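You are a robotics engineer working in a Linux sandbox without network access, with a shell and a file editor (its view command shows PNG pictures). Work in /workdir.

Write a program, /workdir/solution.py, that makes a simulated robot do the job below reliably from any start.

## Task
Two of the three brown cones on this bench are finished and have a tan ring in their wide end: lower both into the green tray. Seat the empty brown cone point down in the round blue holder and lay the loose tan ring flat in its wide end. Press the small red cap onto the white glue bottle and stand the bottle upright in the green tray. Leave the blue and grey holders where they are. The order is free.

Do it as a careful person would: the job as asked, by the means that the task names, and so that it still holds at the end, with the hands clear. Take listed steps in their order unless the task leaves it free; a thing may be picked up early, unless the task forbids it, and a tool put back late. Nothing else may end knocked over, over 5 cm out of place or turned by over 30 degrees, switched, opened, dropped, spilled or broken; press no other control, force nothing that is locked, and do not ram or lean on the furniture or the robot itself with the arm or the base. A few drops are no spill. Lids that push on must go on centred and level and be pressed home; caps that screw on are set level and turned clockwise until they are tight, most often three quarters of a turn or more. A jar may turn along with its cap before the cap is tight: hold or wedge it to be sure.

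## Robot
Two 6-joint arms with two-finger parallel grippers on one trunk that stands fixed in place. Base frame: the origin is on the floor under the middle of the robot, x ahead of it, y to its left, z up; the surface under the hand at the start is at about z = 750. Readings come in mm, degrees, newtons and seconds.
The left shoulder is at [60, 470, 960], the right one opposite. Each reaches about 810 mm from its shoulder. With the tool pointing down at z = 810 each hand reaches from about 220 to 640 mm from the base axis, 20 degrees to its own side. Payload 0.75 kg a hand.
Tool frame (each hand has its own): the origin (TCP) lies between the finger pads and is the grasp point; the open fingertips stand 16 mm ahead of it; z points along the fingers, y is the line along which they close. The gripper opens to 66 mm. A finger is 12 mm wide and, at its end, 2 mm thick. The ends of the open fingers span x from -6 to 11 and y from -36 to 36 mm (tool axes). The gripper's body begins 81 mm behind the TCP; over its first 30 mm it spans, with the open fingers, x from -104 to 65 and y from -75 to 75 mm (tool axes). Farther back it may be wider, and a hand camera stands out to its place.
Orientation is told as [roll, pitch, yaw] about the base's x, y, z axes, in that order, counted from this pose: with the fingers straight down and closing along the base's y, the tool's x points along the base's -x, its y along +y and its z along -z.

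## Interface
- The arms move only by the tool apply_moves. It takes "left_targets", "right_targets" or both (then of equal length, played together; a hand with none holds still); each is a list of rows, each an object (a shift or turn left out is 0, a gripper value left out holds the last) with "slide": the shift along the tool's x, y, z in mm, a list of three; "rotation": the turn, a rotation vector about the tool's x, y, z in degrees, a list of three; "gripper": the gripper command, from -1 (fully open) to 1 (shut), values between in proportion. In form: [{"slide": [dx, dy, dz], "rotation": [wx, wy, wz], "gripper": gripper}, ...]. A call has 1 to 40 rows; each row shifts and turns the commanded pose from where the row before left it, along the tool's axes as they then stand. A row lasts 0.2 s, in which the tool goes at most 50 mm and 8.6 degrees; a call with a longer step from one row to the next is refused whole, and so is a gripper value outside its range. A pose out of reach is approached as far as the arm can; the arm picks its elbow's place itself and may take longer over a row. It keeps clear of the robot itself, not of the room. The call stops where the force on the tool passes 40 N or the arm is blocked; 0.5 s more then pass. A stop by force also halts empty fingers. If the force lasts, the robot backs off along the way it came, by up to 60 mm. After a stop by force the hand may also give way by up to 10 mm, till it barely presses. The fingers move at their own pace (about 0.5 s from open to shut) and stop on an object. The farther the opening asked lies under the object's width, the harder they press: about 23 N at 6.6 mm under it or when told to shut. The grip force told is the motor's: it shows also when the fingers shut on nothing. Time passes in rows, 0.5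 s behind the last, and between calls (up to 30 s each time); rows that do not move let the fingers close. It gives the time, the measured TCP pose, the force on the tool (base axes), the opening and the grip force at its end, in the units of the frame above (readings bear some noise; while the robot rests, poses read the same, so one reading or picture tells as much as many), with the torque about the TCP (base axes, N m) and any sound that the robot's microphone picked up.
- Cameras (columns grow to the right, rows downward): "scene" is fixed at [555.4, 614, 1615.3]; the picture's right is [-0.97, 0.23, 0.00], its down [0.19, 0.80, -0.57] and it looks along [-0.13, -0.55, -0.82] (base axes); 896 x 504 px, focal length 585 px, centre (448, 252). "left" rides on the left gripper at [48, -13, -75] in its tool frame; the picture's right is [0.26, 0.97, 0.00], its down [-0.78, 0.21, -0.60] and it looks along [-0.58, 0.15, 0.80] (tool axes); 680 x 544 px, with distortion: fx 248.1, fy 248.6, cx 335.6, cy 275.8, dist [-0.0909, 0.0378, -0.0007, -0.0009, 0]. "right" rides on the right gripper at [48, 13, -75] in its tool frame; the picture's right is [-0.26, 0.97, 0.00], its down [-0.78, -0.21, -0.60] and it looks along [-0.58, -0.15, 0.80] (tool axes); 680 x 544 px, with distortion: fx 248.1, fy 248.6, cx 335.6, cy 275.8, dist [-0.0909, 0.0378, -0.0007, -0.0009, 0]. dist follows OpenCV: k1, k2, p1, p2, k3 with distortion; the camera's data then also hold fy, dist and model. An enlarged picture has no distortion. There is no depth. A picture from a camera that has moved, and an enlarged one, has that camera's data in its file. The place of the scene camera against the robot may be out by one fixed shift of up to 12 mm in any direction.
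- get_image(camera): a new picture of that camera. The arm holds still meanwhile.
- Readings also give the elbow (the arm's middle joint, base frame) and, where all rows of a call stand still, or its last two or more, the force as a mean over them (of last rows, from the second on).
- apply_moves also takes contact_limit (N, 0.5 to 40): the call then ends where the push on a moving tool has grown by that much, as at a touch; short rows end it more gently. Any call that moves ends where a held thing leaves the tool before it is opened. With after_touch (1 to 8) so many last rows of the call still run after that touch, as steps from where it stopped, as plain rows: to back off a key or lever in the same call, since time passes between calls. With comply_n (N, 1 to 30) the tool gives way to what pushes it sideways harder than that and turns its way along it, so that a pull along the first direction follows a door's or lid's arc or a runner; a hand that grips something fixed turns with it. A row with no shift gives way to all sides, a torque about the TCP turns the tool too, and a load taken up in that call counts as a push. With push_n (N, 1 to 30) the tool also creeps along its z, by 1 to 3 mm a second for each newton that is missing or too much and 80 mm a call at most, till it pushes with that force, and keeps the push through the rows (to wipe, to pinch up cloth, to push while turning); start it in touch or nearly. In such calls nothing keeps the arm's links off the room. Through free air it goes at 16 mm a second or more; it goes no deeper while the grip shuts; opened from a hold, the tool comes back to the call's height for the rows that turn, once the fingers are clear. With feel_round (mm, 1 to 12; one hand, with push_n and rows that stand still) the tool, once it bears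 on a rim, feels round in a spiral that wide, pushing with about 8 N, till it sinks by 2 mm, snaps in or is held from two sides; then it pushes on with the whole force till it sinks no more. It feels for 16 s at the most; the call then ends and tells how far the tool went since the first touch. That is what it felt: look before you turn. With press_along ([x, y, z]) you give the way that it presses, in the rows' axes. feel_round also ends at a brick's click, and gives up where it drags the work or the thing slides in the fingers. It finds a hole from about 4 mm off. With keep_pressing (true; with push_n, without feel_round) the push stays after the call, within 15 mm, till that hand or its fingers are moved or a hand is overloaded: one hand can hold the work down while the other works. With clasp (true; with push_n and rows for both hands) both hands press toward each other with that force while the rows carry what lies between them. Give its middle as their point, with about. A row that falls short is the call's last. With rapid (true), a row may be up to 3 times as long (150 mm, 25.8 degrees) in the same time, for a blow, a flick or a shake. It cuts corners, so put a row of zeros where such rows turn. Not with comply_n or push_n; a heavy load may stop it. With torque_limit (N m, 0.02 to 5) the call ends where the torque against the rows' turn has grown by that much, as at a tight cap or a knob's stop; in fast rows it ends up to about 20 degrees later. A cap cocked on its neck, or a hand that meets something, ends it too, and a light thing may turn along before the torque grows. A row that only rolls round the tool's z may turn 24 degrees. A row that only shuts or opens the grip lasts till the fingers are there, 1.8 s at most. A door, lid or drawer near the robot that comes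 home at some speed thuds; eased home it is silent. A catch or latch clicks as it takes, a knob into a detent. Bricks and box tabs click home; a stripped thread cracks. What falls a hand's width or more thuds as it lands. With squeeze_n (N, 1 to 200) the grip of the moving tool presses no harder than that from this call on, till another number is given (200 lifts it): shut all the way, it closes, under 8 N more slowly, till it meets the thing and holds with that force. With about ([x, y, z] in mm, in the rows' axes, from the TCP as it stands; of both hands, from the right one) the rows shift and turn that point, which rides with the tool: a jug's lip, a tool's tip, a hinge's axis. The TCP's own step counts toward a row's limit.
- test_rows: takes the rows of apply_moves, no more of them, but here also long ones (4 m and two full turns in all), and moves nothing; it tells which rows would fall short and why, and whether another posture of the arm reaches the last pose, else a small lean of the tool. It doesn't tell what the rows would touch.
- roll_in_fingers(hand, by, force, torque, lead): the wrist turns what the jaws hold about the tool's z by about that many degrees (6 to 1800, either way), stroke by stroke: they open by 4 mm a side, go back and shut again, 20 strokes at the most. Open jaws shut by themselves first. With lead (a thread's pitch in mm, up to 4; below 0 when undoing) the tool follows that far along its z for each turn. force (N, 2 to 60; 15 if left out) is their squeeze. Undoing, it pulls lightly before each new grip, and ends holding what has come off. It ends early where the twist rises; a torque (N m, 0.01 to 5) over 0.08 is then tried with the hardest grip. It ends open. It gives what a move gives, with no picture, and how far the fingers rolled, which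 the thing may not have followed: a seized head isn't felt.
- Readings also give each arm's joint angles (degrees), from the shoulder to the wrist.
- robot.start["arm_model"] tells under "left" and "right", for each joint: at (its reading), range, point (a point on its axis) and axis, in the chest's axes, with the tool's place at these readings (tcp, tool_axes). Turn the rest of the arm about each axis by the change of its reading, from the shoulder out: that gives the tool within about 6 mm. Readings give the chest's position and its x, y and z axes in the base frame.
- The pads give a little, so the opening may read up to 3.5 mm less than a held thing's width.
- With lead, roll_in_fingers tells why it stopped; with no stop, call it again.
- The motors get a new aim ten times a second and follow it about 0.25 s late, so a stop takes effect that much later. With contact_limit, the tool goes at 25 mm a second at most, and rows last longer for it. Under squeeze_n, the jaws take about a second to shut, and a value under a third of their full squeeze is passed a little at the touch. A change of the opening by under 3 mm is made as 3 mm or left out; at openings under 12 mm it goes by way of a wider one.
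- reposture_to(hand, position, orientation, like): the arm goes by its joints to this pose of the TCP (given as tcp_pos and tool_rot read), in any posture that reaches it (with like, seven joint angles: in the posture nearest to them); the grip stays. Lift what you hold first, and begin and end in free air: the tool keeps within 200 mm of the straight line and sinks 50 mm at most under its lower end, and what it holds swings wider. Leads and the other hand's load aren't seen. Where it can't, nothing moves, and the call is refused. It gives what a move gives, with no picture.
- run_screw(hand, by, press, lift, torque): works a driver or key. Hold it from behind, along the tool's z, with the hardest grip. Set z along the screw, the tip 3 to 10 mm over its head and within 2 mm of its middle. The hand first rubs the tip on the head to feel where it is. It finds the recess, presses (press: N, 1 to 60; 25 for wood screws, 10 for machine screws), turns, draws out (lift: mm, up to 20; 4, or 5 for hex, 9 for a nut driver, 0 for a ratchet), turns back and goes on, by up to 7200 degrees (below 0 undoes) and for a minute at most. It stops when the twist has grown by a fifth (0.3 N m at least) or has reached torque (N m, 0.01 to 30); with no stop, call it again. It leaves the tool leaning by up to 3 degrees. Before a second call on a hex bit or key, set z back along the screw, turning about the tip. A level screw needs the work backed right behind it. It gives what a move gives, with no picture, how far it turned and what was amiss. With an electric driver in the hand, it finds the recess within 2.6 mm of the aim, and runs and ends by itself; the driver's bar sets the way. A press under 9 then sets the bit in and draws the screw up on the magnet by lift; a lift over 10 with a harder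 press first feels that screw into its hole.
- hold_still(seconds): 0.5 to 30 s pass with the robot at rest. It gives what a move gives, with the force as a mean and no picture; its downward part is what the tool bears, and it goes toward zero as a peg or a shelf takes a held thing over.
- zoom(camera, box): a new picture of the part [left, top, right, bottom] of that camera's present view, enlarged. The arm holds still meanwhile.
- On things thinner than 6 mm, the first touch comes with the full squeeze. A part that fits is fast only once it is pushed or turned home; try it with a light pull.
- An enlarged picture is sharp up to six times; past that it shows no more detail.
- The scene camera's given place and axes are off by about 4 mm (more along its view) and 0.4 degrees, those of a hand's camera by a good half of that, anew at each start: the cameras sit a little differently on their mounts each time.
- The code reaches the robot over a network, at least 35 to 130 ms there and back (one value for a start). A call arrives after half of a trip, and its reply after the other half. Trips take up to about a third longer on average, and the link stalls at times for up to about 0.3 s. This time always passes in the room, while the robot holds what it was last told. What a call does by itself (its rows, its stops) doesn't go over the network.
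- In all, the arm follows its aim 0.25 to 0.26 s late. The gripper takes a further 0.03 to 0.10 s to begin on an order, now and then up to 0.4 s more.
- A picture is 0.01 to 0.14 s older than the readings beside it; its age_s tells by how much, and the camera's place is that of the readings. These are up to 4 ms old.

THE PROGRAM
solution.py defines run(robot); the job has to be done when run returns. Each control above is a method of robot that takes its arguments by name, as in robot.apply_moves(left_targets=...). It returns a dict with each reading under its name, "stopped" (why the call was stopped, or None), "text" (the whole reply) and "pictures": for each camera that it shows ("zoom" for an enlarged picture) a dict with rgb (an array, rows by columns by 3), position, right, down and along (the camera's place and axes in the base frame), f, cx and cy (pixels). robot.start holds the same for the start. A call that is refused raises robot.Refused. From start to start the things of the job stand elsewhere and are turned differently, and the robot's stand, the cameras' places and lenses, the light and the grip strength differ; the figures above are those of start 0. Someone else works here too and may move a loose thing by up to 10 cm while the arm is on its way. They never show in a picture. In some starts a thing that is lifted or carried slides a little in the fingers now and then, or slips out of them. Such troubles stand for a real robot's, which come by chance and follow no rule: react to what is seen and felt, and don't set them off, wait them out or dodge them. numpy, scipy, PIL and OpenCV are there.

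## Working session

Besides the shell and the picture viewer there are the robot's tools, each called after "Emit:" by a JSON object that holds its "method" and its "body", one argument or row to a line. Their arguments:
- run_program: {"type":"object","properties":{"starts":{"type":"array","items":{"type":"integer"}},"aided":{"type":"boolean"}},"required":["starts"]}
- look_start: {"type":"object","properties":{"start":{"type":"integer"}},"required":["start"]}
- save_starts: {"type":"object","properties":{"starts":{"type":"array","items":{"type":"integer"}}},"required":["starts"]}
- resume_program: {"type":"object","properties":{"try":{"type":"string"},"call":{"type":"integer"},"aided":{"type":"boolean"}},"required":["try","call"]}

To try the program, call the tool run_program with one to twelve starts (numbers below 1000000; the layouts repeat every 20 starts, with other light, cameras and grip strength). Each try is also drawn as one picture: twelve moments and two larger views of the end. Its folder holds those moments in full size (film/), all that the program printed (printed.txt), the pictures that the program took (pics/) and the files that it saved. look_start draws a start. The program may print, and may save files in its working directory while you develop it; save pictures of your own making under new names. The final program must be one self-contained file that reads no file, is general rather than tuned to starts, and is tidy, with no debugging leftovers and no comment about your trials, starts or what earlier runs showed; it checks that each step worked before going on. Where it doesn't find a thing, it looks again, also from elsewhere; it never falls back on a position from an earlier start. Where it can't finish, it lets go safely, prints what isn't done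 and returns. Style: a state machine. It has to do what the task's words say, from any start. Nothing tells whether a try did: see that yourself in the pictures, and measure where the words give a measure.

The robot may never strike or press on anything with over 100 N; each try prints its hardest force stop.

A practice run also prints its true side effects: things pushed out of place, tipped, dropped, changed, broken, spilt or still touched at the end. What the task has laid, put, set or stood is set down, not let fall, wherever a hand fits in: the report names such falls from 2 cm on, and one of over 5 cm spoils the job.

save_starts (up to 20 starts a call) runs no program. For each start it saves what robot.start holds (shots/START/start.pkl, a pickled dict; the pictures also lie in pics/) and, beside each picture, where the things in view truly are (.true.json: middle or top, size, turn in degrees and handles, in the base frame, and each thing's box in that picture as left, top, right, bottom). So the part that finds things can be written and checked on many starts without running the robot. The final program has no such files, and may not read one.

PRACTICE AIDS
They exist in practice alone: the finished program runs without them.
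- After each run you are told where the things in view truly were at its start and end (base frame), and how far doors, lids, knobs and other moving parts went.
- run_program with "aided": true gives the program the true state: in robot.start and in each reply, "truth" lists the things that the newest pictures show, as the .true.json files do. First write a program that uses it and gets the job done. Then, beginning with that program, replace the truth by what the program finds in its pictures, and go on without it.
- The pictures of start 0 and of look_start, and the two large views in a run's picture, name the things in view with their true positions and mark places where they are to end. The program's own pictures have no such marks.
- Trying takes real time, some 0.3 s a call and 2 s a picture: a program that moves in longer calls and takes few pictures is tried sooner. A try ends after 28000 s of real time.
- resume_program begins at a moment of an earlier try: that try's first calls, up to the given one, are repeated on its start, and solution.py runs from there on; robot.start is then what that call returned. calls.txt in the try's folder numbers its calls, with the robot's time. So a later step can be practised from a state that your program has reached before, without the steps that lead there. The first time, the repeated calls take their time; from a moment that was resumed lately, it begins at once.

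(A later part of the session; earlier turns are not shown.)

View /workdir/pics/sc0.png

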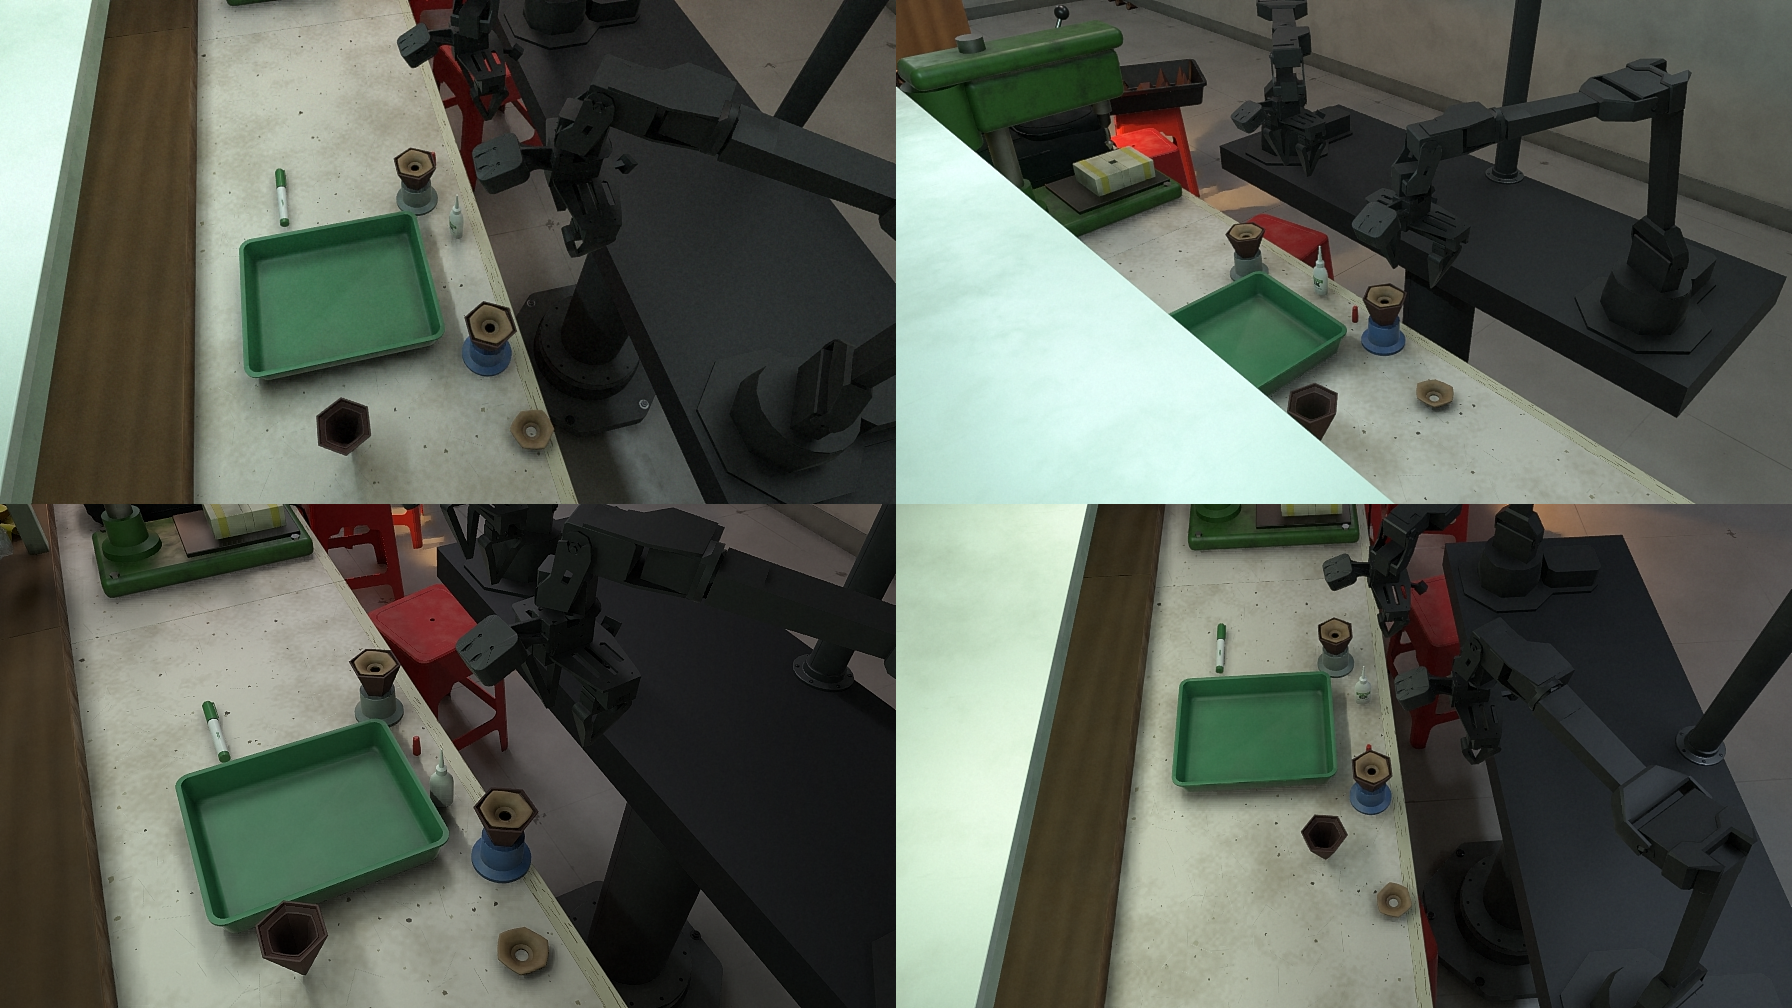

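View /workdir/pics/sc1.png

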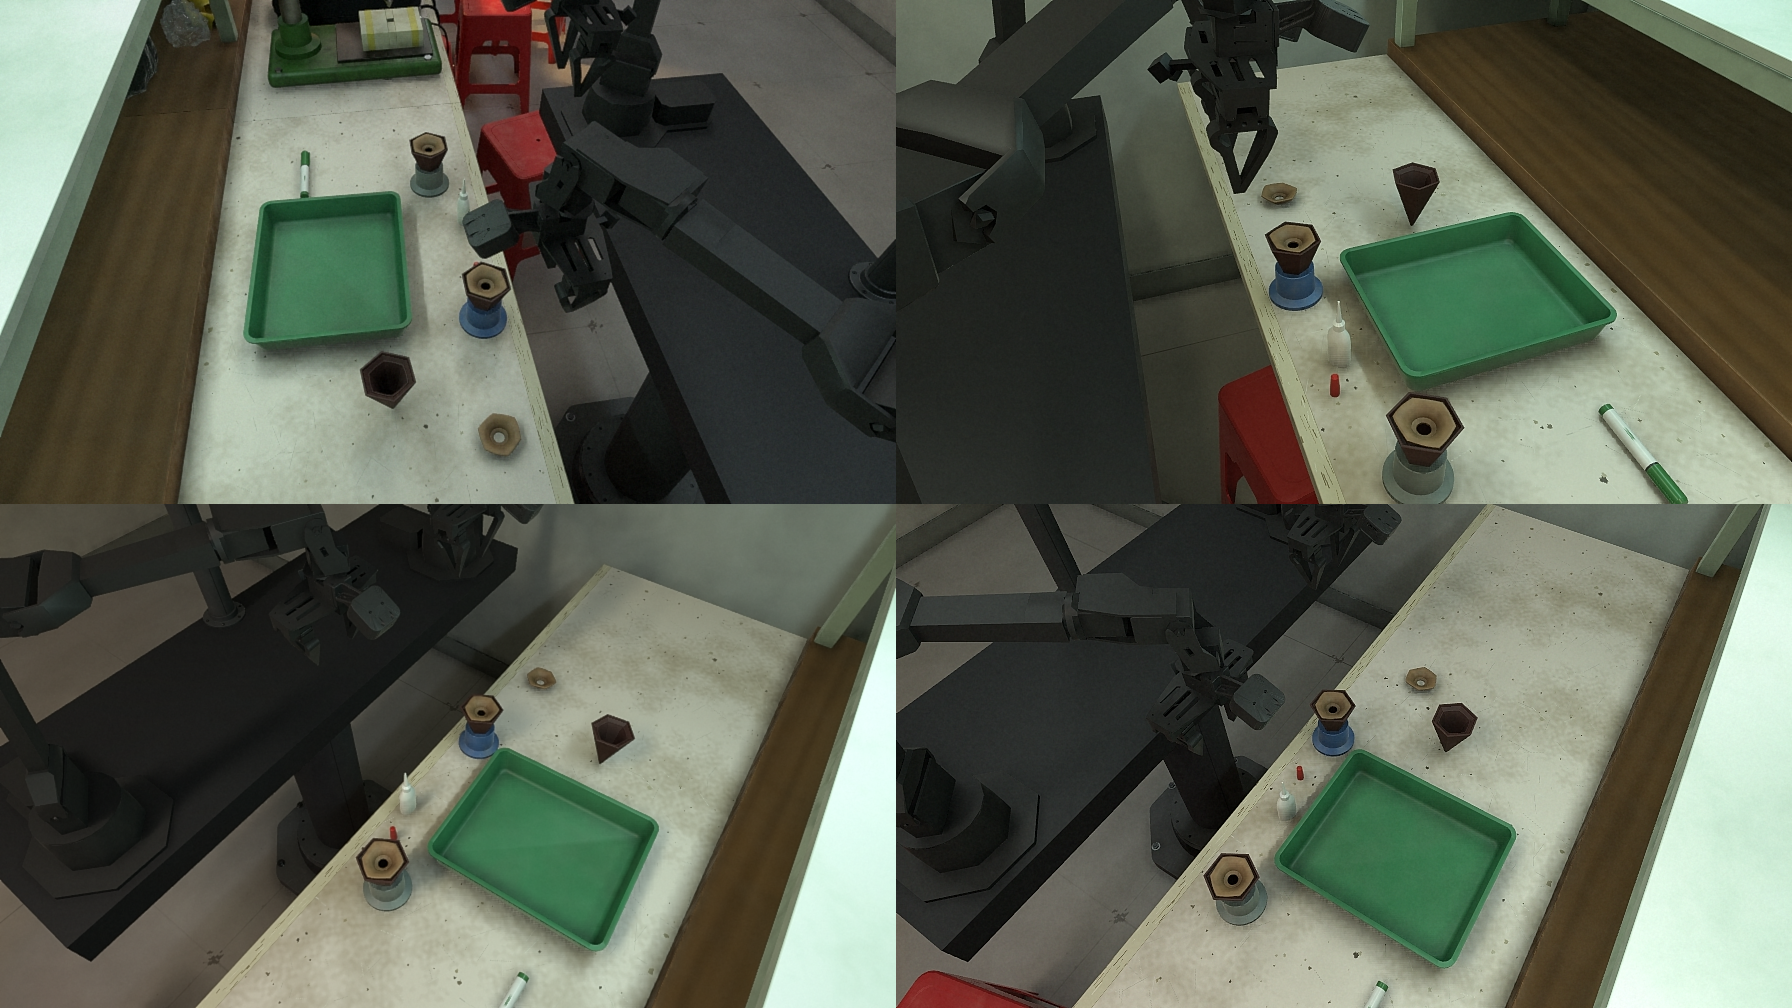

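View /workdir/pics/sc2.png

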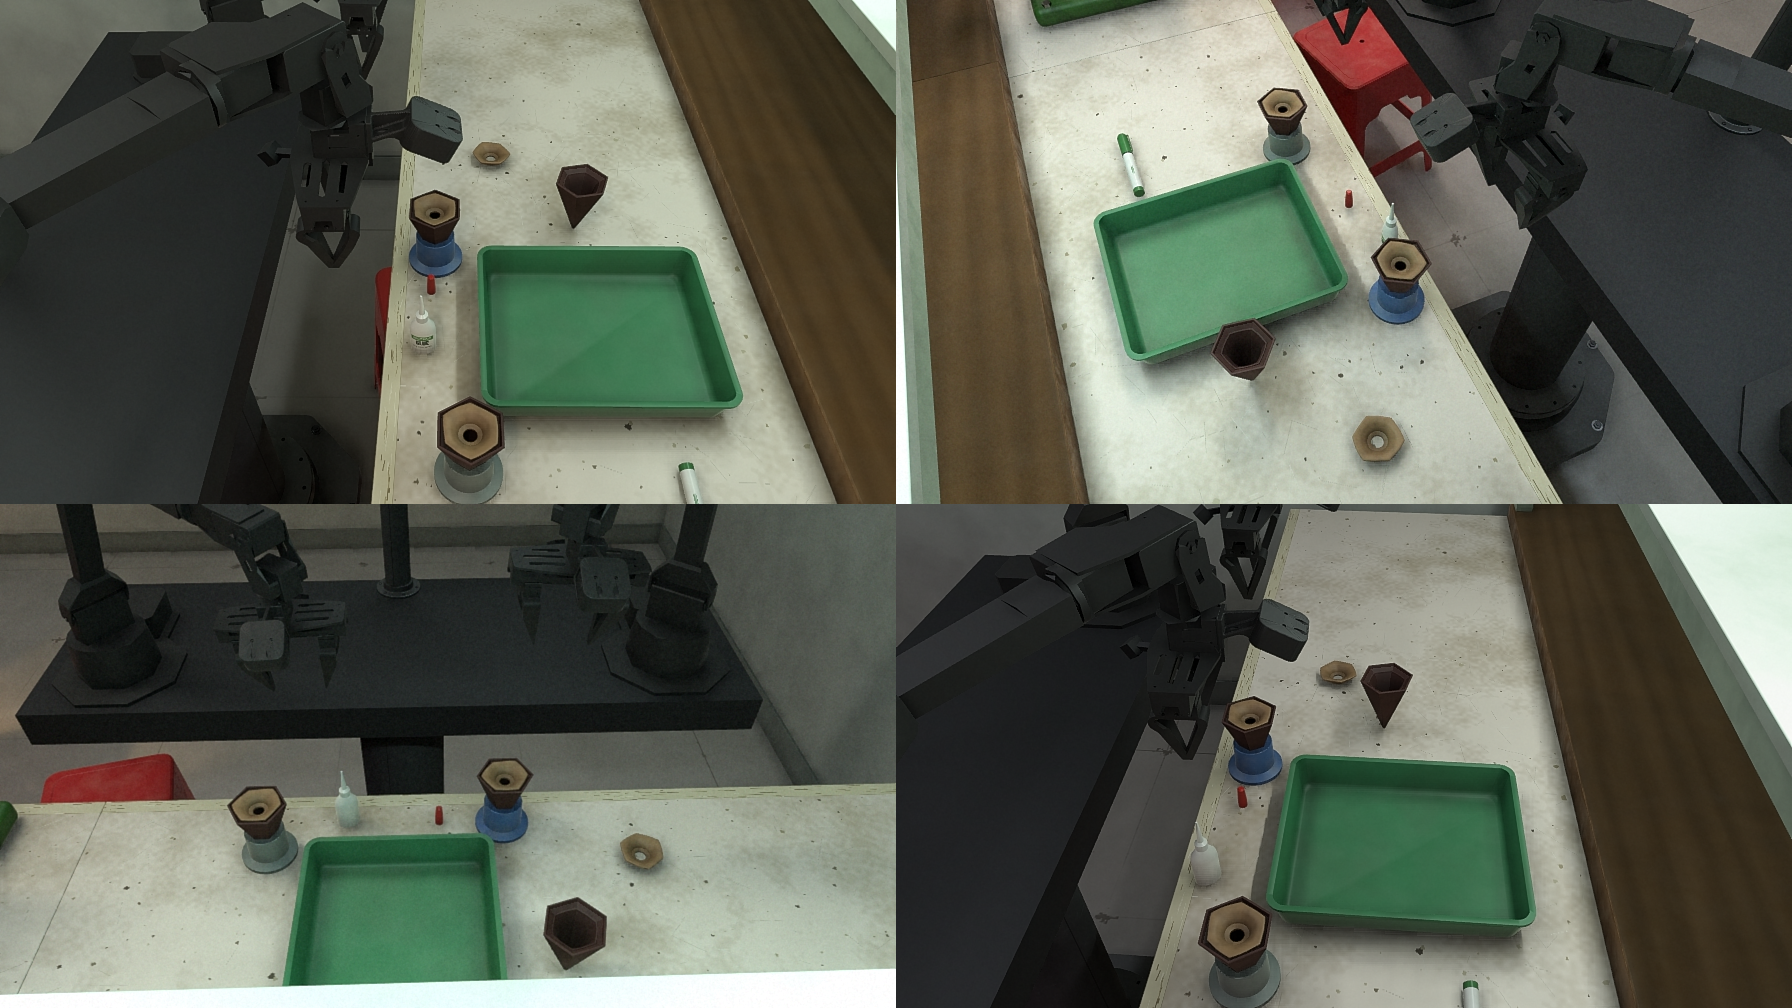

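```bash
cd /workdir; cat > solution.py <<'E'
import numpy as np, pickle
def run(robot):
    s=robot.start
    print([k for k in s])
    print([a for a in dir(robot) if not a.startswith('_')])
    c=s['scene'] if 'scene' in s else s['pictures']['scene']
    for t in s['truth']:
        print(t)
    tr=s['truth']
    def proj(p):
        d=np.array(p)-c['position']
        return c['cx']+c['f']*d@c['right']/(d@c['along']), c['cy']+c['f']*d@c['down']/(d@c['along'])
    for t in tr:
        if 'centre' in t and t['name'] in ('brown cone','tan ring','glue bottle','glue bottle cap','finished cone'):
            u,v=proj(t['centre'])
            w=75
            try:
                r=robot.zoom(camera='scene',box=[int(u-w),int(v-w*0.75),int(u+w),int(v+w*0.75)])
                print(t['name'],{k:(v if k!='rgb' else v.shape) for k,v in r['pictures']['zoom'].items()}, r['text'])
            except robot.Refused as e:
                print(e)
    r=robot.hold_still(seconds=10)
    print(r['text'])
    r=robot.get_image(camera='scene')
    print(r)
E
```

```text
(no output)
```

Emit:
{"method": "run_program", "body": {
  "starts": [5],
  "aided": true
}}

```text
start 5: the program ran to its end; ended at 11 s after 8 calls; force stops 0; side effects: none; picture: runs/002_start5/film.png
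truly, at the start (base frame, mm): finished cone middle [405.0, 17.0, 804.0], turned -90.0 degrees; green packing tray middle [629.0, -96.0, 775.0], turned 91.0 degrees; finished cone middle [450.0, -323.0, 804.0], turned -90.0 degrees; brown cone middle [634.0, 114.0, 799.0], turned -46.0 degrees; blue cone holder top [405.0, 17.0, 755.0], turned -90.0 degrees; tan ring middle [444.0, 261.0, 758.0], turned 122.0 degrees; glue bottle middle [422.0, -131.0, 804.0], turned 122.0 degrees; green packing tray top [629.0, -96.0, 754.0], turned 91.0 degrees; cone holder middle [405.0, 17.0, 776.0], turned -90.0 degrees; glue bottle cap middle [400.0, -180.0, 767.0], turned -90.0 degrees; cone holder middle [450.0, -323.0, 776.0], turned -90.0 degrees
truly, at the end (base frame, mm): finished cone middle [405.0, 17.0, 804.0], turned -90.0 degrees; green packing tray middle [629.0, -96.0, 775.0], turned 91.0 degrees; finished cone middle [450.0, -323.0, 804.0], turned -90.0 degrees; brown cone middle [634.0, 114.0, 799.0], turned -46.0 degrees; blue cone holder top [405.0, 17.0, 755.0], turned -90.0 degrees; tan ring middle [444.0, 261.0, 758.0], turned 122.0 degrees; glue bottle middle [422.0, -131.0, 804.0], turned 122.0 degrees; green packing tray top [629.0, -96.0, 754.0], turned 91.0 degrees; cone holder middle [405.0, 17.0, 776.0], turned -90.0 degrees; glue bottle cap middle [400.0, -180.0, 767.0], turned -90.0 degrees; cone holder middle [450.0, -323.0, 776.0], turned -90.0 degrees
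800.0]}, {'name': 'finished cone', 'centre': [450.0, -323.0, 804.0], 'size': [82.0, 71.0, 99.0], 'yaw': -90.0, 'tilt': 0, 'foot_top_z': [754.0, 853.0]}, {'name': 'brown cone', 'centre': [634.0, 114.0, 799.0], 'size': [82.0, 71.0, 99.0], 'yaw': -46.0, 'tilt': 0, 'foot_top_z': [750.0, 849.0]}, {'name': 'blue cone holder', 'top': [405.0, 17.0, 755.0], 'size': [36.0, 36.0], 'yaw': -90.0}, {'name': 'tan ring', 'centre': [444.0, 261.0, 758.0], 'size': [67.0, 58.0, 16.0], 'yaw': 122.0, 'tilt': 0, 'foot_top_z': [750.0, 766.0]}, {'name': 'glue bottle', 'centre': [422.0, -131.0, 804.0], 'size': [34.0, 23.0, 108.0], 'yaw': 122.0, 'tilt': 0, 'foot_top_z': [750.0, 858.0]}, {'name': 'green packing tray', 'top': [629.0, -96.0, 754.0], 'size': [228.0, 278.0], 'yaw': 91.0}, {'name': 'cone holder', 'centre': [405.0, 17.0, 776.0], 'size': [84.0, 80.0, 52.0], 'yaw': -90.0, 'tilt': 0, 'foot_top_z': [750.0, 802.0]}, {'name': 'glue bottle cap', 'centre': [400.0, -180.0, 767.0], 'size': [15.0, 15.0, 34.0], 'yaw': -90.0, 'tilt': 0, 'foot_top_z': [750.0, 784.0]}, {'name': 'cone holder', 'centre': [450.0, -323.0, 776.0], 'size': [84.0, 80.0, 52.0], 'yaw': -90.0, 'tilt': 0, 'foot_top_z': [750.0, 802.0]}], 'pictures': {'scene': {'position': array([ 237.9, -684.6, 1408.9]), 'right': array([ 0.945 , -0.3272,  0.    ]), 'down': array([-0.2074, -0.599 , -0.7734]), 'along': array([ 0.253 ,  0.7309, -0.6339]), 'f': 662.4, 'cx': 448.0, 'cy': 252.0, 'age_s': 0.045, 'rgb': array([[[101, 109,  90],
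        [105, 113,  96],
        [107, 114,  99],
        ...,
        [193, 234, 212],
        [196, 236, 212],
        [196, 236, 211]],

       [[104, 112,  94],
        [104, 113,  96],
        [106, 113,  98],
        ...,
        [197, 237, 215],
        [200, 239, 216],
        [200, 239, 215]],

       [[104, 113,  95],
        [104, 112,  96],
        [105, 113,  98],
        ...,
        [196, 235, 215],
        [199, 239, 217],
        [200, 239, 217]],

       ...,

       [[ 28,  30,  26],
        [ 27,  29,  25],
        [ 26,  28,  23],
        ...,
        [184, 195, 171],
        [196, 207, 182],
        [198, 209, 184]],

       [[ 26,  26,  23],
        [ 26,  28,  25],
        [ 27,  28,  25],
        ...,
        [179, 191, 165],
        [197, 207, 182],
        [200, 210, 186]],

       [[ 26,  28,  25],
        [ 30,  30,  28],
        [ 30,  30,  28],
        ...,
        [185, 196, 170],
        [196, 208, 181],
        [199, 210, 185]]], shape=(504, 896, 3), dtype=uint8)}}}
```

```bash
cd /workdir; ls -R runs/002_start5 | head -50; head -c 6000 runs/002_start5/printed.txt; cat runs/002_start5/calls.txt
```

```text
runs/002_start5:
calls.txt
film
film.png
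pics
printed.txt
solution.py

runs/002_start5/film:
00_0s.png
01_0s.png
02_11s.png
03_11s.png
04_11s.png
05_11s.png
06_11s.png
07_11s.png
08_11s.png
09_11s.png
10_11s.png
11_11s.png

runs/002_start5/pics:
000_left.json
000_left.png
000_right.json
000_right.png
000_scene.json
000_scene.png
001_zoom.json
001_zoom.png
002_zoom.json
002_zoom.png
003_zoom.json
003_zoom.png
004_zoom.json
004_zoom.png
005_zoom.json
005_zoom.png
006_zoom.json
006_zoom.png
009_scene.json
009_scene.png
['stopped', 'text', 't', 'left_tcp_pos', 'left_tool_rot', 'left_force', 'left_torque', 'left_opening', 'left_gripper_force', 'left_joint angles', 'left_elbow', 'right_tcp_pos', 'right_tool_rot', 'right_force', 'right_torque', 'right_opening', 'right_gripper_force', 'right_joint angles', 'right_elbow', 'chest position', 'chest axes', 'truth', 'pictures', 'arm_model']
['Refused', 'start']
{'name': 'finished cone', 'centre': [405.0, 17.0, 804.0], 'size': [82.0, 71.0, 99.0], 'yaw': -90.0, 'tilt': 0, 'foot_top_z': [754.0, 853.0]}
{'name': 'green packing tray', 'centre': [629.0, -96.0, 775.0], 'size': [250.0, 300.0, 50.0], 'yaw': 91.0, 'tilt': 0, 'foot_top_z': [750.0, 800.0]}
{'name': 'finished cone', 'centre': [450.0, -323.0, 804.0], 'size': [82.0, 71.0, 99.0], 'yaw': -90.0, 'tilt': 0, 'foot_top_z': [754.0, 853.0]}
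{'name': 'brown cone', 'centre': [634.0, 114.0, 799.0], 'size': [82.0, 71.0, 99.0], 'yaw': -46.0, 'tilt': 0, 'foot_top_z': [750.0, 849.0]}
{'name': 'blue cone holder', 'top': [405.0, 17.0, 755.0], 'size': [36.0, 36.0], 'yaw': -90.0}
{'name': 'tan ring', 'centre': [444.0, 261.0, 758.0], 'size': [67.0, 58.0, 16.0], 'yaw': 122.0, 'tilt': 0, 'foot_top_z': [750.0, 766.0]}
{'name': 'glue bottle', 'centre': [422.0, -131.0, 804.0], 'size': [34.0, 23.0, 108.0], 'yaw': 122.0, 'tilt': 0, 'foot_top_z': [750.0, 858.0]}
{'name': 'green packing tray', 'top': [629.0, -96.0, 754.0], 'size': [228.0, 278.0], 'yaw': 91.0}
{'name': 'cone holder', 'centre': [405.0, 17.0, 776.0], 'size': [84.0, 80.0, 52.0], 'yaw': -90.0, 'tilt': 0, 'foot_top_z': [750.0, 802.0]}
{'name': 'glue bottle cap', 'centre': [400.0, -180.0, 767.0], 'size': [15.0, 15.0, 34.0], 'yaw': -90.0, 'tilt': 0, 'foot_top_z': [750.0, 784.0]}
{'name': 'cone holder', 'centre': [450.0, -323.0, 776.0], 'size': [84.0, 80.0, 52.0], 'yaw': -90.0, 'tilt': 0, 'foot_top_z': [750.0, 802.0]}
finished cone {'position': array([ 237.9, -684.6, 1408.9]), 'right': array([ 0.945 , -0.3272,  0.    ]), 'down': array([-0.2074, -0.599 , -0.7734]), 'along': array([ 0.253 ,  0.7309, -0.6339]), 'f': 2954.6, 'cx': 675.5, 'cy': 214.1, 'age_s': 0.035, 'rgb': (504, 896, 3)} 4.46 times; it has an f, cx and cy of its own
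finished cone {'position': array([ 237.9, -684.6, 1408.9]), 'right': array([ 0.945 , -0.3272,  0.    ]), 'down': array([-0.2074, -0.599 , -0.7734]), 'along': array([ 0.253 ,  0.7309, -0.6339]), 'f': 2981.0, 'cx': 101.5, 'cy': -625.5, 'age_s': 0.024, 'rgb': (504, 896, 3)} 4.50 times; it has an f, cx and cy of its own
brown cone {'position': array([ 237.9, -684.6, 1408.9]), 'right': array([ 0.945 , -0.3272,  0.    ]), 'down': array([-0.2074, -0.599 , -0.7734]), 'along': array([ 0.253 ,  0.7309, -0.6339]), 'f': 2954.6, 'cx': 140.2, 'cy': 499.5, 'age_s': 0.027, 'rgb': (504, 896, 3)} 4.46 times; it has an f, cx and cy of its own
tan ring {'position': array([ 237.9, -684.6, 1408.9]), 'right': array([ 0.945 , -0.3272,  0.    ]), 'down': array([-0.2074, -0.599 , -0.7734]), 'along': array([ 0.253 ,  0.7309, -0.6339]), 'f': 2981.0, 'cx': 745.0, 'cy': 526.5, 'age_s': 0.03, 'rgb': (504, 896, 3)} 4.50 times; it has an f, cx and cy of its own
glue bottle {'position': array([ 237.9, -684.6, 1408.9]), 'right': array([ 0.945 , -0.3272,  0.    ]), 'down': array([-0.2074, -0.599 , -0.7734]), 'along': array([ 0.253 ,  0.7309, -0.6339]), 'f': 2954.6, 'cx': 474.8, 'cy': -93.7, 'age_s': 0.043, 'rgb': (504, 896, 3)} 4.46 times; it has an f, cx and cy of its own
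glue bottle cap {'position': array([ 237.9, -684.6, 1408.9]), 'right': array([ 0.945 , -0.3272,  0.    ]), 'down': array([-0.2074, -0.599 , -0.7734]), 'along': array([ 0.253 ,  0.7309, -0.6339]), 'f': 2954.6, 'cx': 492.6, 'cy': -325.6, 'age_s': 0.023, 'rgb': (504, 896, 3)} 4.46 times; it has an f, cx and cy of its own
t: 11.0
left_tcp_pos: [339.6, 98.7, 1008.4]
left_tool_rot: [0.7, 0.5, -0.1]
left_force: [-1.1, 1.5, -0.7]
left_mean force: [-1.41, 2.26, -1.66]
left_torque: [-0.19, -0.07, -0.01]
left_opening: 66.0
left_gripper_force: 0.1
left_joint angles: [53.0, 22.1, 0.0, 69.4, 0.0, 89.5, 52.8]
left_elbow: [161.0, 336.0, 1216.0]
right_tcp_pos: [310.9, -170.7, 1107.4]
right_tool_rot: [-0.6, 0.3, 0.1]
right_force: [-0.5, -1.0, -0.1]
right_mean force: [-0.44, -0.63, -0.45]
right_torque: [0.04, 0.02, -0.02]
right_opening: 66.0
right_gripper_force: 0.1
right_joint angles: [50.1, 7.5, 0.0, 71.4, -0.1, 101.7, 50.0]
right_elbow: [122.9, -393.9, 1250.0]
chest position: [0.0, 0.2, 960.1]
chest axes: [[1.0, 0.0, 0.0], [0.0, 1.0, 0.0], [0.0, 0.0, 1.0]]
{'stopped': None, 'text': 'taken', 'taken': '', 'truth': [{'name': 'finished cone', 'centre': [405.0, 17.0, 804.0], 'size': [82.0, 71.0, 99.0], 'yaw': -90.0, 'tilt': 0, 'foot_top_z': [754.0, 853.0]}, {'name': 'green packing tray', 'centre': [629.0, -96.0, 775.0], 'size': [250.0, 300.0, 50.0], 'yaw': 91.0, 'tilt': 0, 'foot_top_z': [750.0, 800.0]}, {'name': 'finished cone', 'centre': [450.0, -323.0, 804.0], 'size': [82.0, 71.0, 99.0], 'yaw': -90.0, 'tilt': 0, 'foot_top_z': [754.0, 853.0]}, {'name': 'brown cone', 'centre': [634.0, 114.0, 799.0], 'size': [82.0, 71.0, 99.0], 'yaw': -46.0, 'tilt': 0, 'foot_top_z': [750.0, 849.0]}, {'name': 'blue cone holder', 'top': [405.0, 17.0, 755.0], 'size': [36.0, 36.0], 'yaw': -90.0}, {'name': 'tan ring',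 'centre': [444.0, 261.0, 758.0], 'size': [67.0, 58.0, 16.0], 'yaw': 122.0, 'tilt': 0, 'foot_top_z': [750.0, 766.0]}, {'name': 'glue bottle', 'centre': [422.0, -131.0, 804.0], 'size': [34.0, 23.0, 108.0], 'yaw': 122.0, 'tilt': 0, 'foot_top_z': [750.0, 858.0]}, {'name': 'green packing tray', 'top': [629.0, -96.0, 754.0], 'size': [228.0, 278.0], 'yaw': 91.0}, {'name': 'cone holder', 'centre': [405.0, 17.0, 776.0], 'size': [84.0, 80.0, 52.0], 'yaw': -90.0, 'tilt': 0, 'foot_top_z': [750.0, 802.0]}, {'name': 'glue bottle cap', 'centre': [400.0, -180.0, 767.0], 'size': [15.0, 15.0, 34.0], 'yaw': -90.0, 'tilt': 0, 'foot_top_z': [750.0, 784.0]}, {'name': 'cone holder', 'centre': [450.0, -323.0, 776.0], 'size': [84.0, 80.0, 52.0], 'yaw': -90.0, 'tilt': 0, 'foot_1 0.1 s zoom
2 0.2 s zoom
3 0.2 s zoom
4 0.3 s zoom
5 0.4 s zoom
6 0.5 s zoom
7 11.0 s hold_still
8 11.1 s get_image
```

```bash
cd /workdir; cat > mont.py <<'E'
import sys
from PIL import Image, ImageDraw
def mont(files,out,cols=2,scale=1.0,crop=None):
    ims=[Image.open(f).convert('RGB') for f in files]
    if crop: ims=[i.crop(crop) for i in ims]
    w=int(max(i.width for i in ims)*scale);h=int(max(i.height for i in ims)*scale)
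    rows=(len(ims)+cols-1)//cols
    W=Image.new('RGB',(w*cols,h*rows))
    for k,i in enumerate(ims):
        i=i.resize((int(i.width*scale),int(i.height*scale)),Image.LANCZOS)
        ImageDraw.Draw(i).text((3,3),'/'.join(files[k].split('/')[-3::2]),fill=(255,255,0))
        W.paste(i,((k%cols)*w,(k//cols)*h))
    W.save(out)
if __name__=='__main__':
    mont(sys.argv[4:],sys.argv[1],int(sys.argv[2]),float(sys.argv[3]))
E
python3 -c "
from mont import mont
mont([f'runs/002_start5/pics/00{i}_zoom.png' for i in range(1,7)],'pics/m.png',3,1.0,(180,0,716,504))"
```

```text
(no output)
```

View /workdir/pics/m.png

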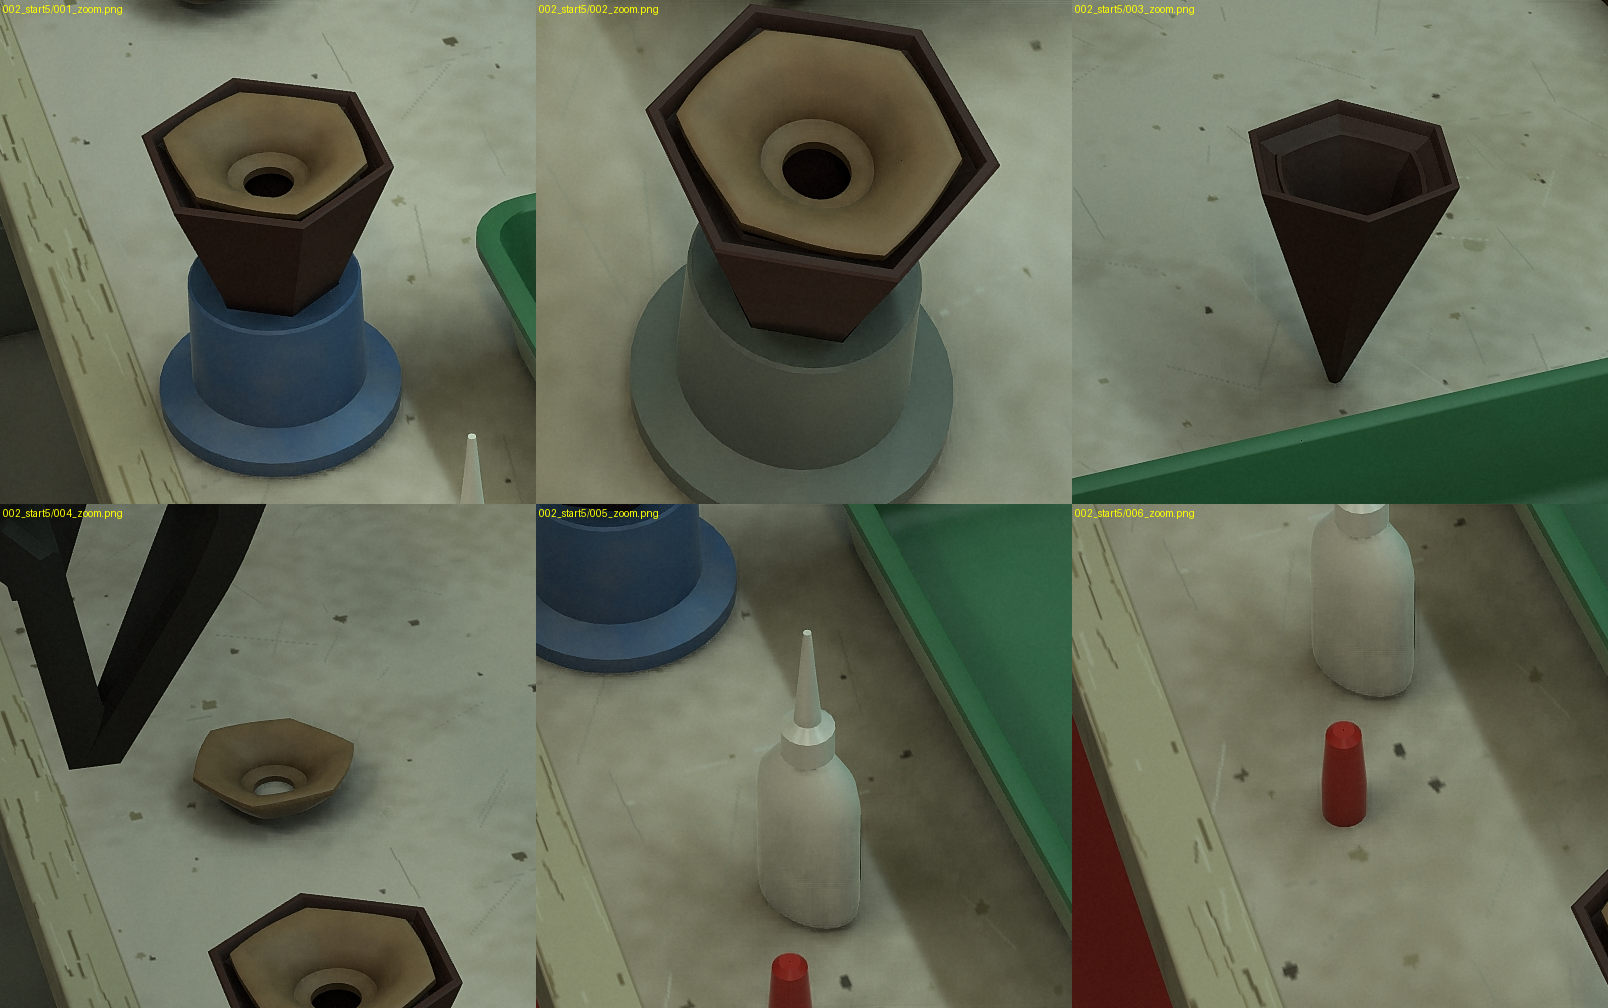

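```bash
cd /workdir; cat > base.py <<'E'
import numpy as np, pickle, time
from scipy.spatial.transform import Rotation as Rot
R0=np.diag([-1.,1.,-1.])
def rpy2R(a): return Rot.from_euler('xyz',a,degrees=True).as_matrix()@R0
def R2rpy(R): return Rot.from_matrix(R@R0).as_euler('xyz',degrees=True)
def tool(head,elev,roll=0):
    return Rot.from_euler('z',head,degrees=True).as_matrix()@Rot.from_euler('y',elev-90,degrees=True).as_matrix()@R0@Rot.from_euler('z',roll,degrees=True).as_matrix()
def rows_between(p0,Ra,p1,Rb,step=35,ang=7,n=None):
    rv=Rot.from_matrix(Ra.T@Rb).as_rotvec()
    if n is None: n=max(1,int(np.ceil(max(np.linalg.norm(p1-p0)/step,np.degrees(np.linalg.norm(rv))/ang))))
    rows=[];R=Ra
    for i in range(n):
        rows.append({'slide':list(map(float,R.T@(p1-p0)/n)),'rotation':list(map(float,np.degrees(rv)/n))})
        R=R@Rot.from_rotvec(rv/n).as_matrix()
    return rows
E
cat base.py > solution.py; cat >> solution.py <<'E'
def run(robot):
    s=robot.start; log=[]
    st={h:(np.array(s[h+'_tcp_pos']),rpy2R(s[h+'_tool_rot'])) for h in ('left','right')}
    def show(tag,h,r):
        p,R=st[h]
        print(tag,h,'cmd',p.round(1),R2rpy(R).round(1),'read',r[h+'_tcp_pos'],r[h+'_tool_rot'],'F',r[h+'_force'],'q',r[h+'_joint angles'],r['stopped'],r['t'],list(r.get('pictures',{})))
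    def go(h,p,R,**k):
        rows=rows_between(*st[h],np.array(p,float),R)
        r=robot.apply_moves(**{h+'_targets':rows},**k)
        st[h]=(np.array(p,float),R)
        show('go',h,r); log.append((h,st[h],r))
        return r
    h='left'
    r=go(h,[450,200,950],tool(-30,90))
    print(r['text'])
    for i in range(3):
        r=robot.apply_moves(left_targets=[{}]); show('still',h,r)
    for i in range(6): go(h,st[h][0]+[1,0,0],st[h][1])
    for i in range(6): go(h,st[h][0]+[0,0,1],st[h][1])
    for i in range(6): go(h,st[h][0]+[0,-1,0],st[h][1])
    go('right',[300,-450,1050],tool(0,90))
    for p,R in [([450,100,950],tool(-30,90)),([444,261,850],tool(-30,90)),([444,261,800],tool(-30,90)),([560,160,900],tool(-30,60)),([560,160,880],tool(-30,25)),([330,60,900],tool(-30,25)),([330,60,840],tool(-30,20))]:
        go(h,p,R)
        r=robot.get_image(camera='left'); log.append((h,st[h],r))
        r=robot.get_image(camera='scene'); log.append((h,st[h],r))
    print(robot.test_rows(left_targets=[{'slide':[0,0,600]}]))
    pickle.dump(log,open('log.pkl','wb'))
E
```

```text
(no output)
```

Emit:
{"method": "run_program", "body": {
  "starts": [5]
}}

```text
start 5: the program ran to its end; ended at 33 s after 45 calls; force stops 0; side effects: none; picture: runs/003_start5/film.png
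truly, at the start (base frame, mm): finished cone middle [405.0, 17.0, 804.0], turned -90.0 degrees; green packing tray middle [629.0, -96.0, 775.0], turned 91.0 degrees; finished cone middle [450.0, -323.0, 804.0], turned -90.0 degrees; brown cone middle [634.0, 114.0, 799.0], turned -46.0 degrees; blue cone holder top [405.0, 17.0, 755.0], turned -90.0 degrees; tan ring middle [444.0, 261.0, 758.0], turned 122.0 degrees; glue bottle middle [422.0, -131.0, 804.0], turned 122.0 degrees; green packing tray top [629.0, -96.0, 754.0], turned 91.0 degrees; cone holder middle [405.0, 17.0, 776.0], turned -90.0 degrees; glue bottle cap middle [400.0, -180.0, 767.0], turned -90.0 degrees; cone holder middle [450.0, -323.0, 776.0], turned -90.0 degrees
truly, at the end (base frame, mm): finished cone middle [405.0, 17.0, 804.0], turned -90.0 degrees; green packing tray middle [629.0, -96.0, 775.0], turned 91.0 degrees; finished cone middle [450.0, -323.0, 804.0], turned -90.0 degrees; brown cone middle [634.0, 114.0, 799.0], turned -46.0 degrees; blue cone holder top [405.0, 17.0, 755.0], turned -90.0 degrees; tan ring middle [444.0, 261.0, 758.0], turned 122.0 degrees; glue bottle middle [422.0, -131.0, 804.0], turned 122.0 degrees; cone holder middle [405.0, 17.0, 776.0], turned -90.0 degrees; glue bottle cap middle [400.0, -180.0, 767.0], turned -90.0 degrees; cone holder middle [450.0, -323.0, 776.0], turned -90.0 degrees
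3, 10.4, -4.1] q [34.1, 25.2, 0.0, 74.2, 0.5, 80.4, 4.3] None 15.0 []
go left cmd [456. 197. 956.] [  0.   0. -30.] read [455.0, 199.8, 957.7] [-0.5, -0.2, -29.7] F [-16.9, 13.0, -5.6] q [34.1, 25.2, 0.0, 74.1, 0.5, 80.4, 4.3] None 15.7 []
go left cmd [456. 196. 956.] [  0.   0. -30.] read [455.0, 198.1, 958.4] [-0.5, -0.4, -29.8] F [-17.9, 13.2, -5.5] q [34.3, 25.3, 0.0, 73.9, 0.5, 80.5, 4.4] None 16.6 []
go left cmd [456. 195. 956.] [  0.   0. -30.] read [455.7, 197.6, 959.3] [-0.5, -0.3, -29.8] F [-17.7, 13.5, -4.9] q [34.4, 25.4, 0.0, 73.4, 0.5, 80.8, 4.5] None 17.5 []
go left cmd [456. 194. 956.] [  0.   0. -30.] read [455.6, 197.0, 958.8] [-0.5, -0.3, -29.8] F [-17.3, 11.6, -4.7] q [34.4, 25.5, 0.0, 73.4, 0.5, 80.8, 4.5] None 18.2 []
go right cmd [ 300. -450. 1050.] [0. 0. 0.] read [301.7, -448.2, 1048.4] [0.5, 0.6, 0.1] F [10.9, 0.7, 5.9] q [4.7, -21.6, 0.0, 114.0, 0.6, 88.1, 4.5] None 20.6 []
go left cmd [450. 100. 950.] [  0.   0. -30.] read [448.3, 103.4, 954.0] [-0.3, -0.3, -30.0] F [-20.9, 18.8, -5.9] q [43.3, 38.3, 0.0, 52.6, 0.2, 88.7, 13.2] None 21.8 []
go left cmd [444. 261. 850.] [  0.   0. -30.] read [441.4, 259.3, 840.7] [-0.3, 1.2, -30.0] F [17.9, -9.1, -4.1] q [28.8, 26.5, 0.0, 96.1, 0.3, 58.7, -1.4] None 23.7 []
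go left cmd [444. 261. 800.] [  0.   0. -30.] read [447.0, 256.1, 807.6] [-0.3, -1.1, -30.0] F [4.4, -2.1, 6.4] q [28.8, 29.8, 0.0, 97.8, 0.4, 51.3, -1.5] None 24.9 []
go left cmd [560. 160. 900.] [ -0. -30. -30.] read [558.9, 161.1, 901.9] [-0.6, -29.4, -29.7] F [-17.2, 11.0, 0.6] q [31.9, 31.8, 0.0, 79.2, -0.8, 39.6, 2.5] None 26.9 []
go left cmd [560. 160. 880.] [ -0. -65. -30.] read [560.8, 159.5, 872.7] [-1.3, -49.7, -28.6] F [12.3, -11.6, -9.8] q [32.3, 30.2, 0.0, 98.4, -41.3, 2.3, 43.6] None 28.8 []
go left cmd [330.  60. 900.] [ -0. -65. -30.] read [338.5, 58.5, 931.6] [1.1, -50.6, -31.0] F [5.2, -9.8, -7.6] q [66.7, 13.0, 0.0, 114.1, -73.8, 29.0, 96.3] None 31.3 []
go left cmd [330.  60. 840.] [ -0. -70. -30.] read [328.8, 61.2, 894.6] [-1.5, -57.0, -28.7] F [3.4, -3.4, 6.7] q [69.0, 17.7, 0.0, 120.7, -103.9, 32.6, 130.8] None 32.4 []
{'stopped': None, 'text': 'left hand would fall short: row 1 (row 1: joint 2 at its end (1 is at the shoulder); short by 311.0 mm and 0.0 degrees; no clear posture reaches the last pose from here)', 'left hand would fall short': 'row 1 (row 1: joint 2 at its end (1 is at the shoulder); short by 311.0 mm and 0.0 degrees; no clear posture reaches the last pose from here)', 'pictures': {}}
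```

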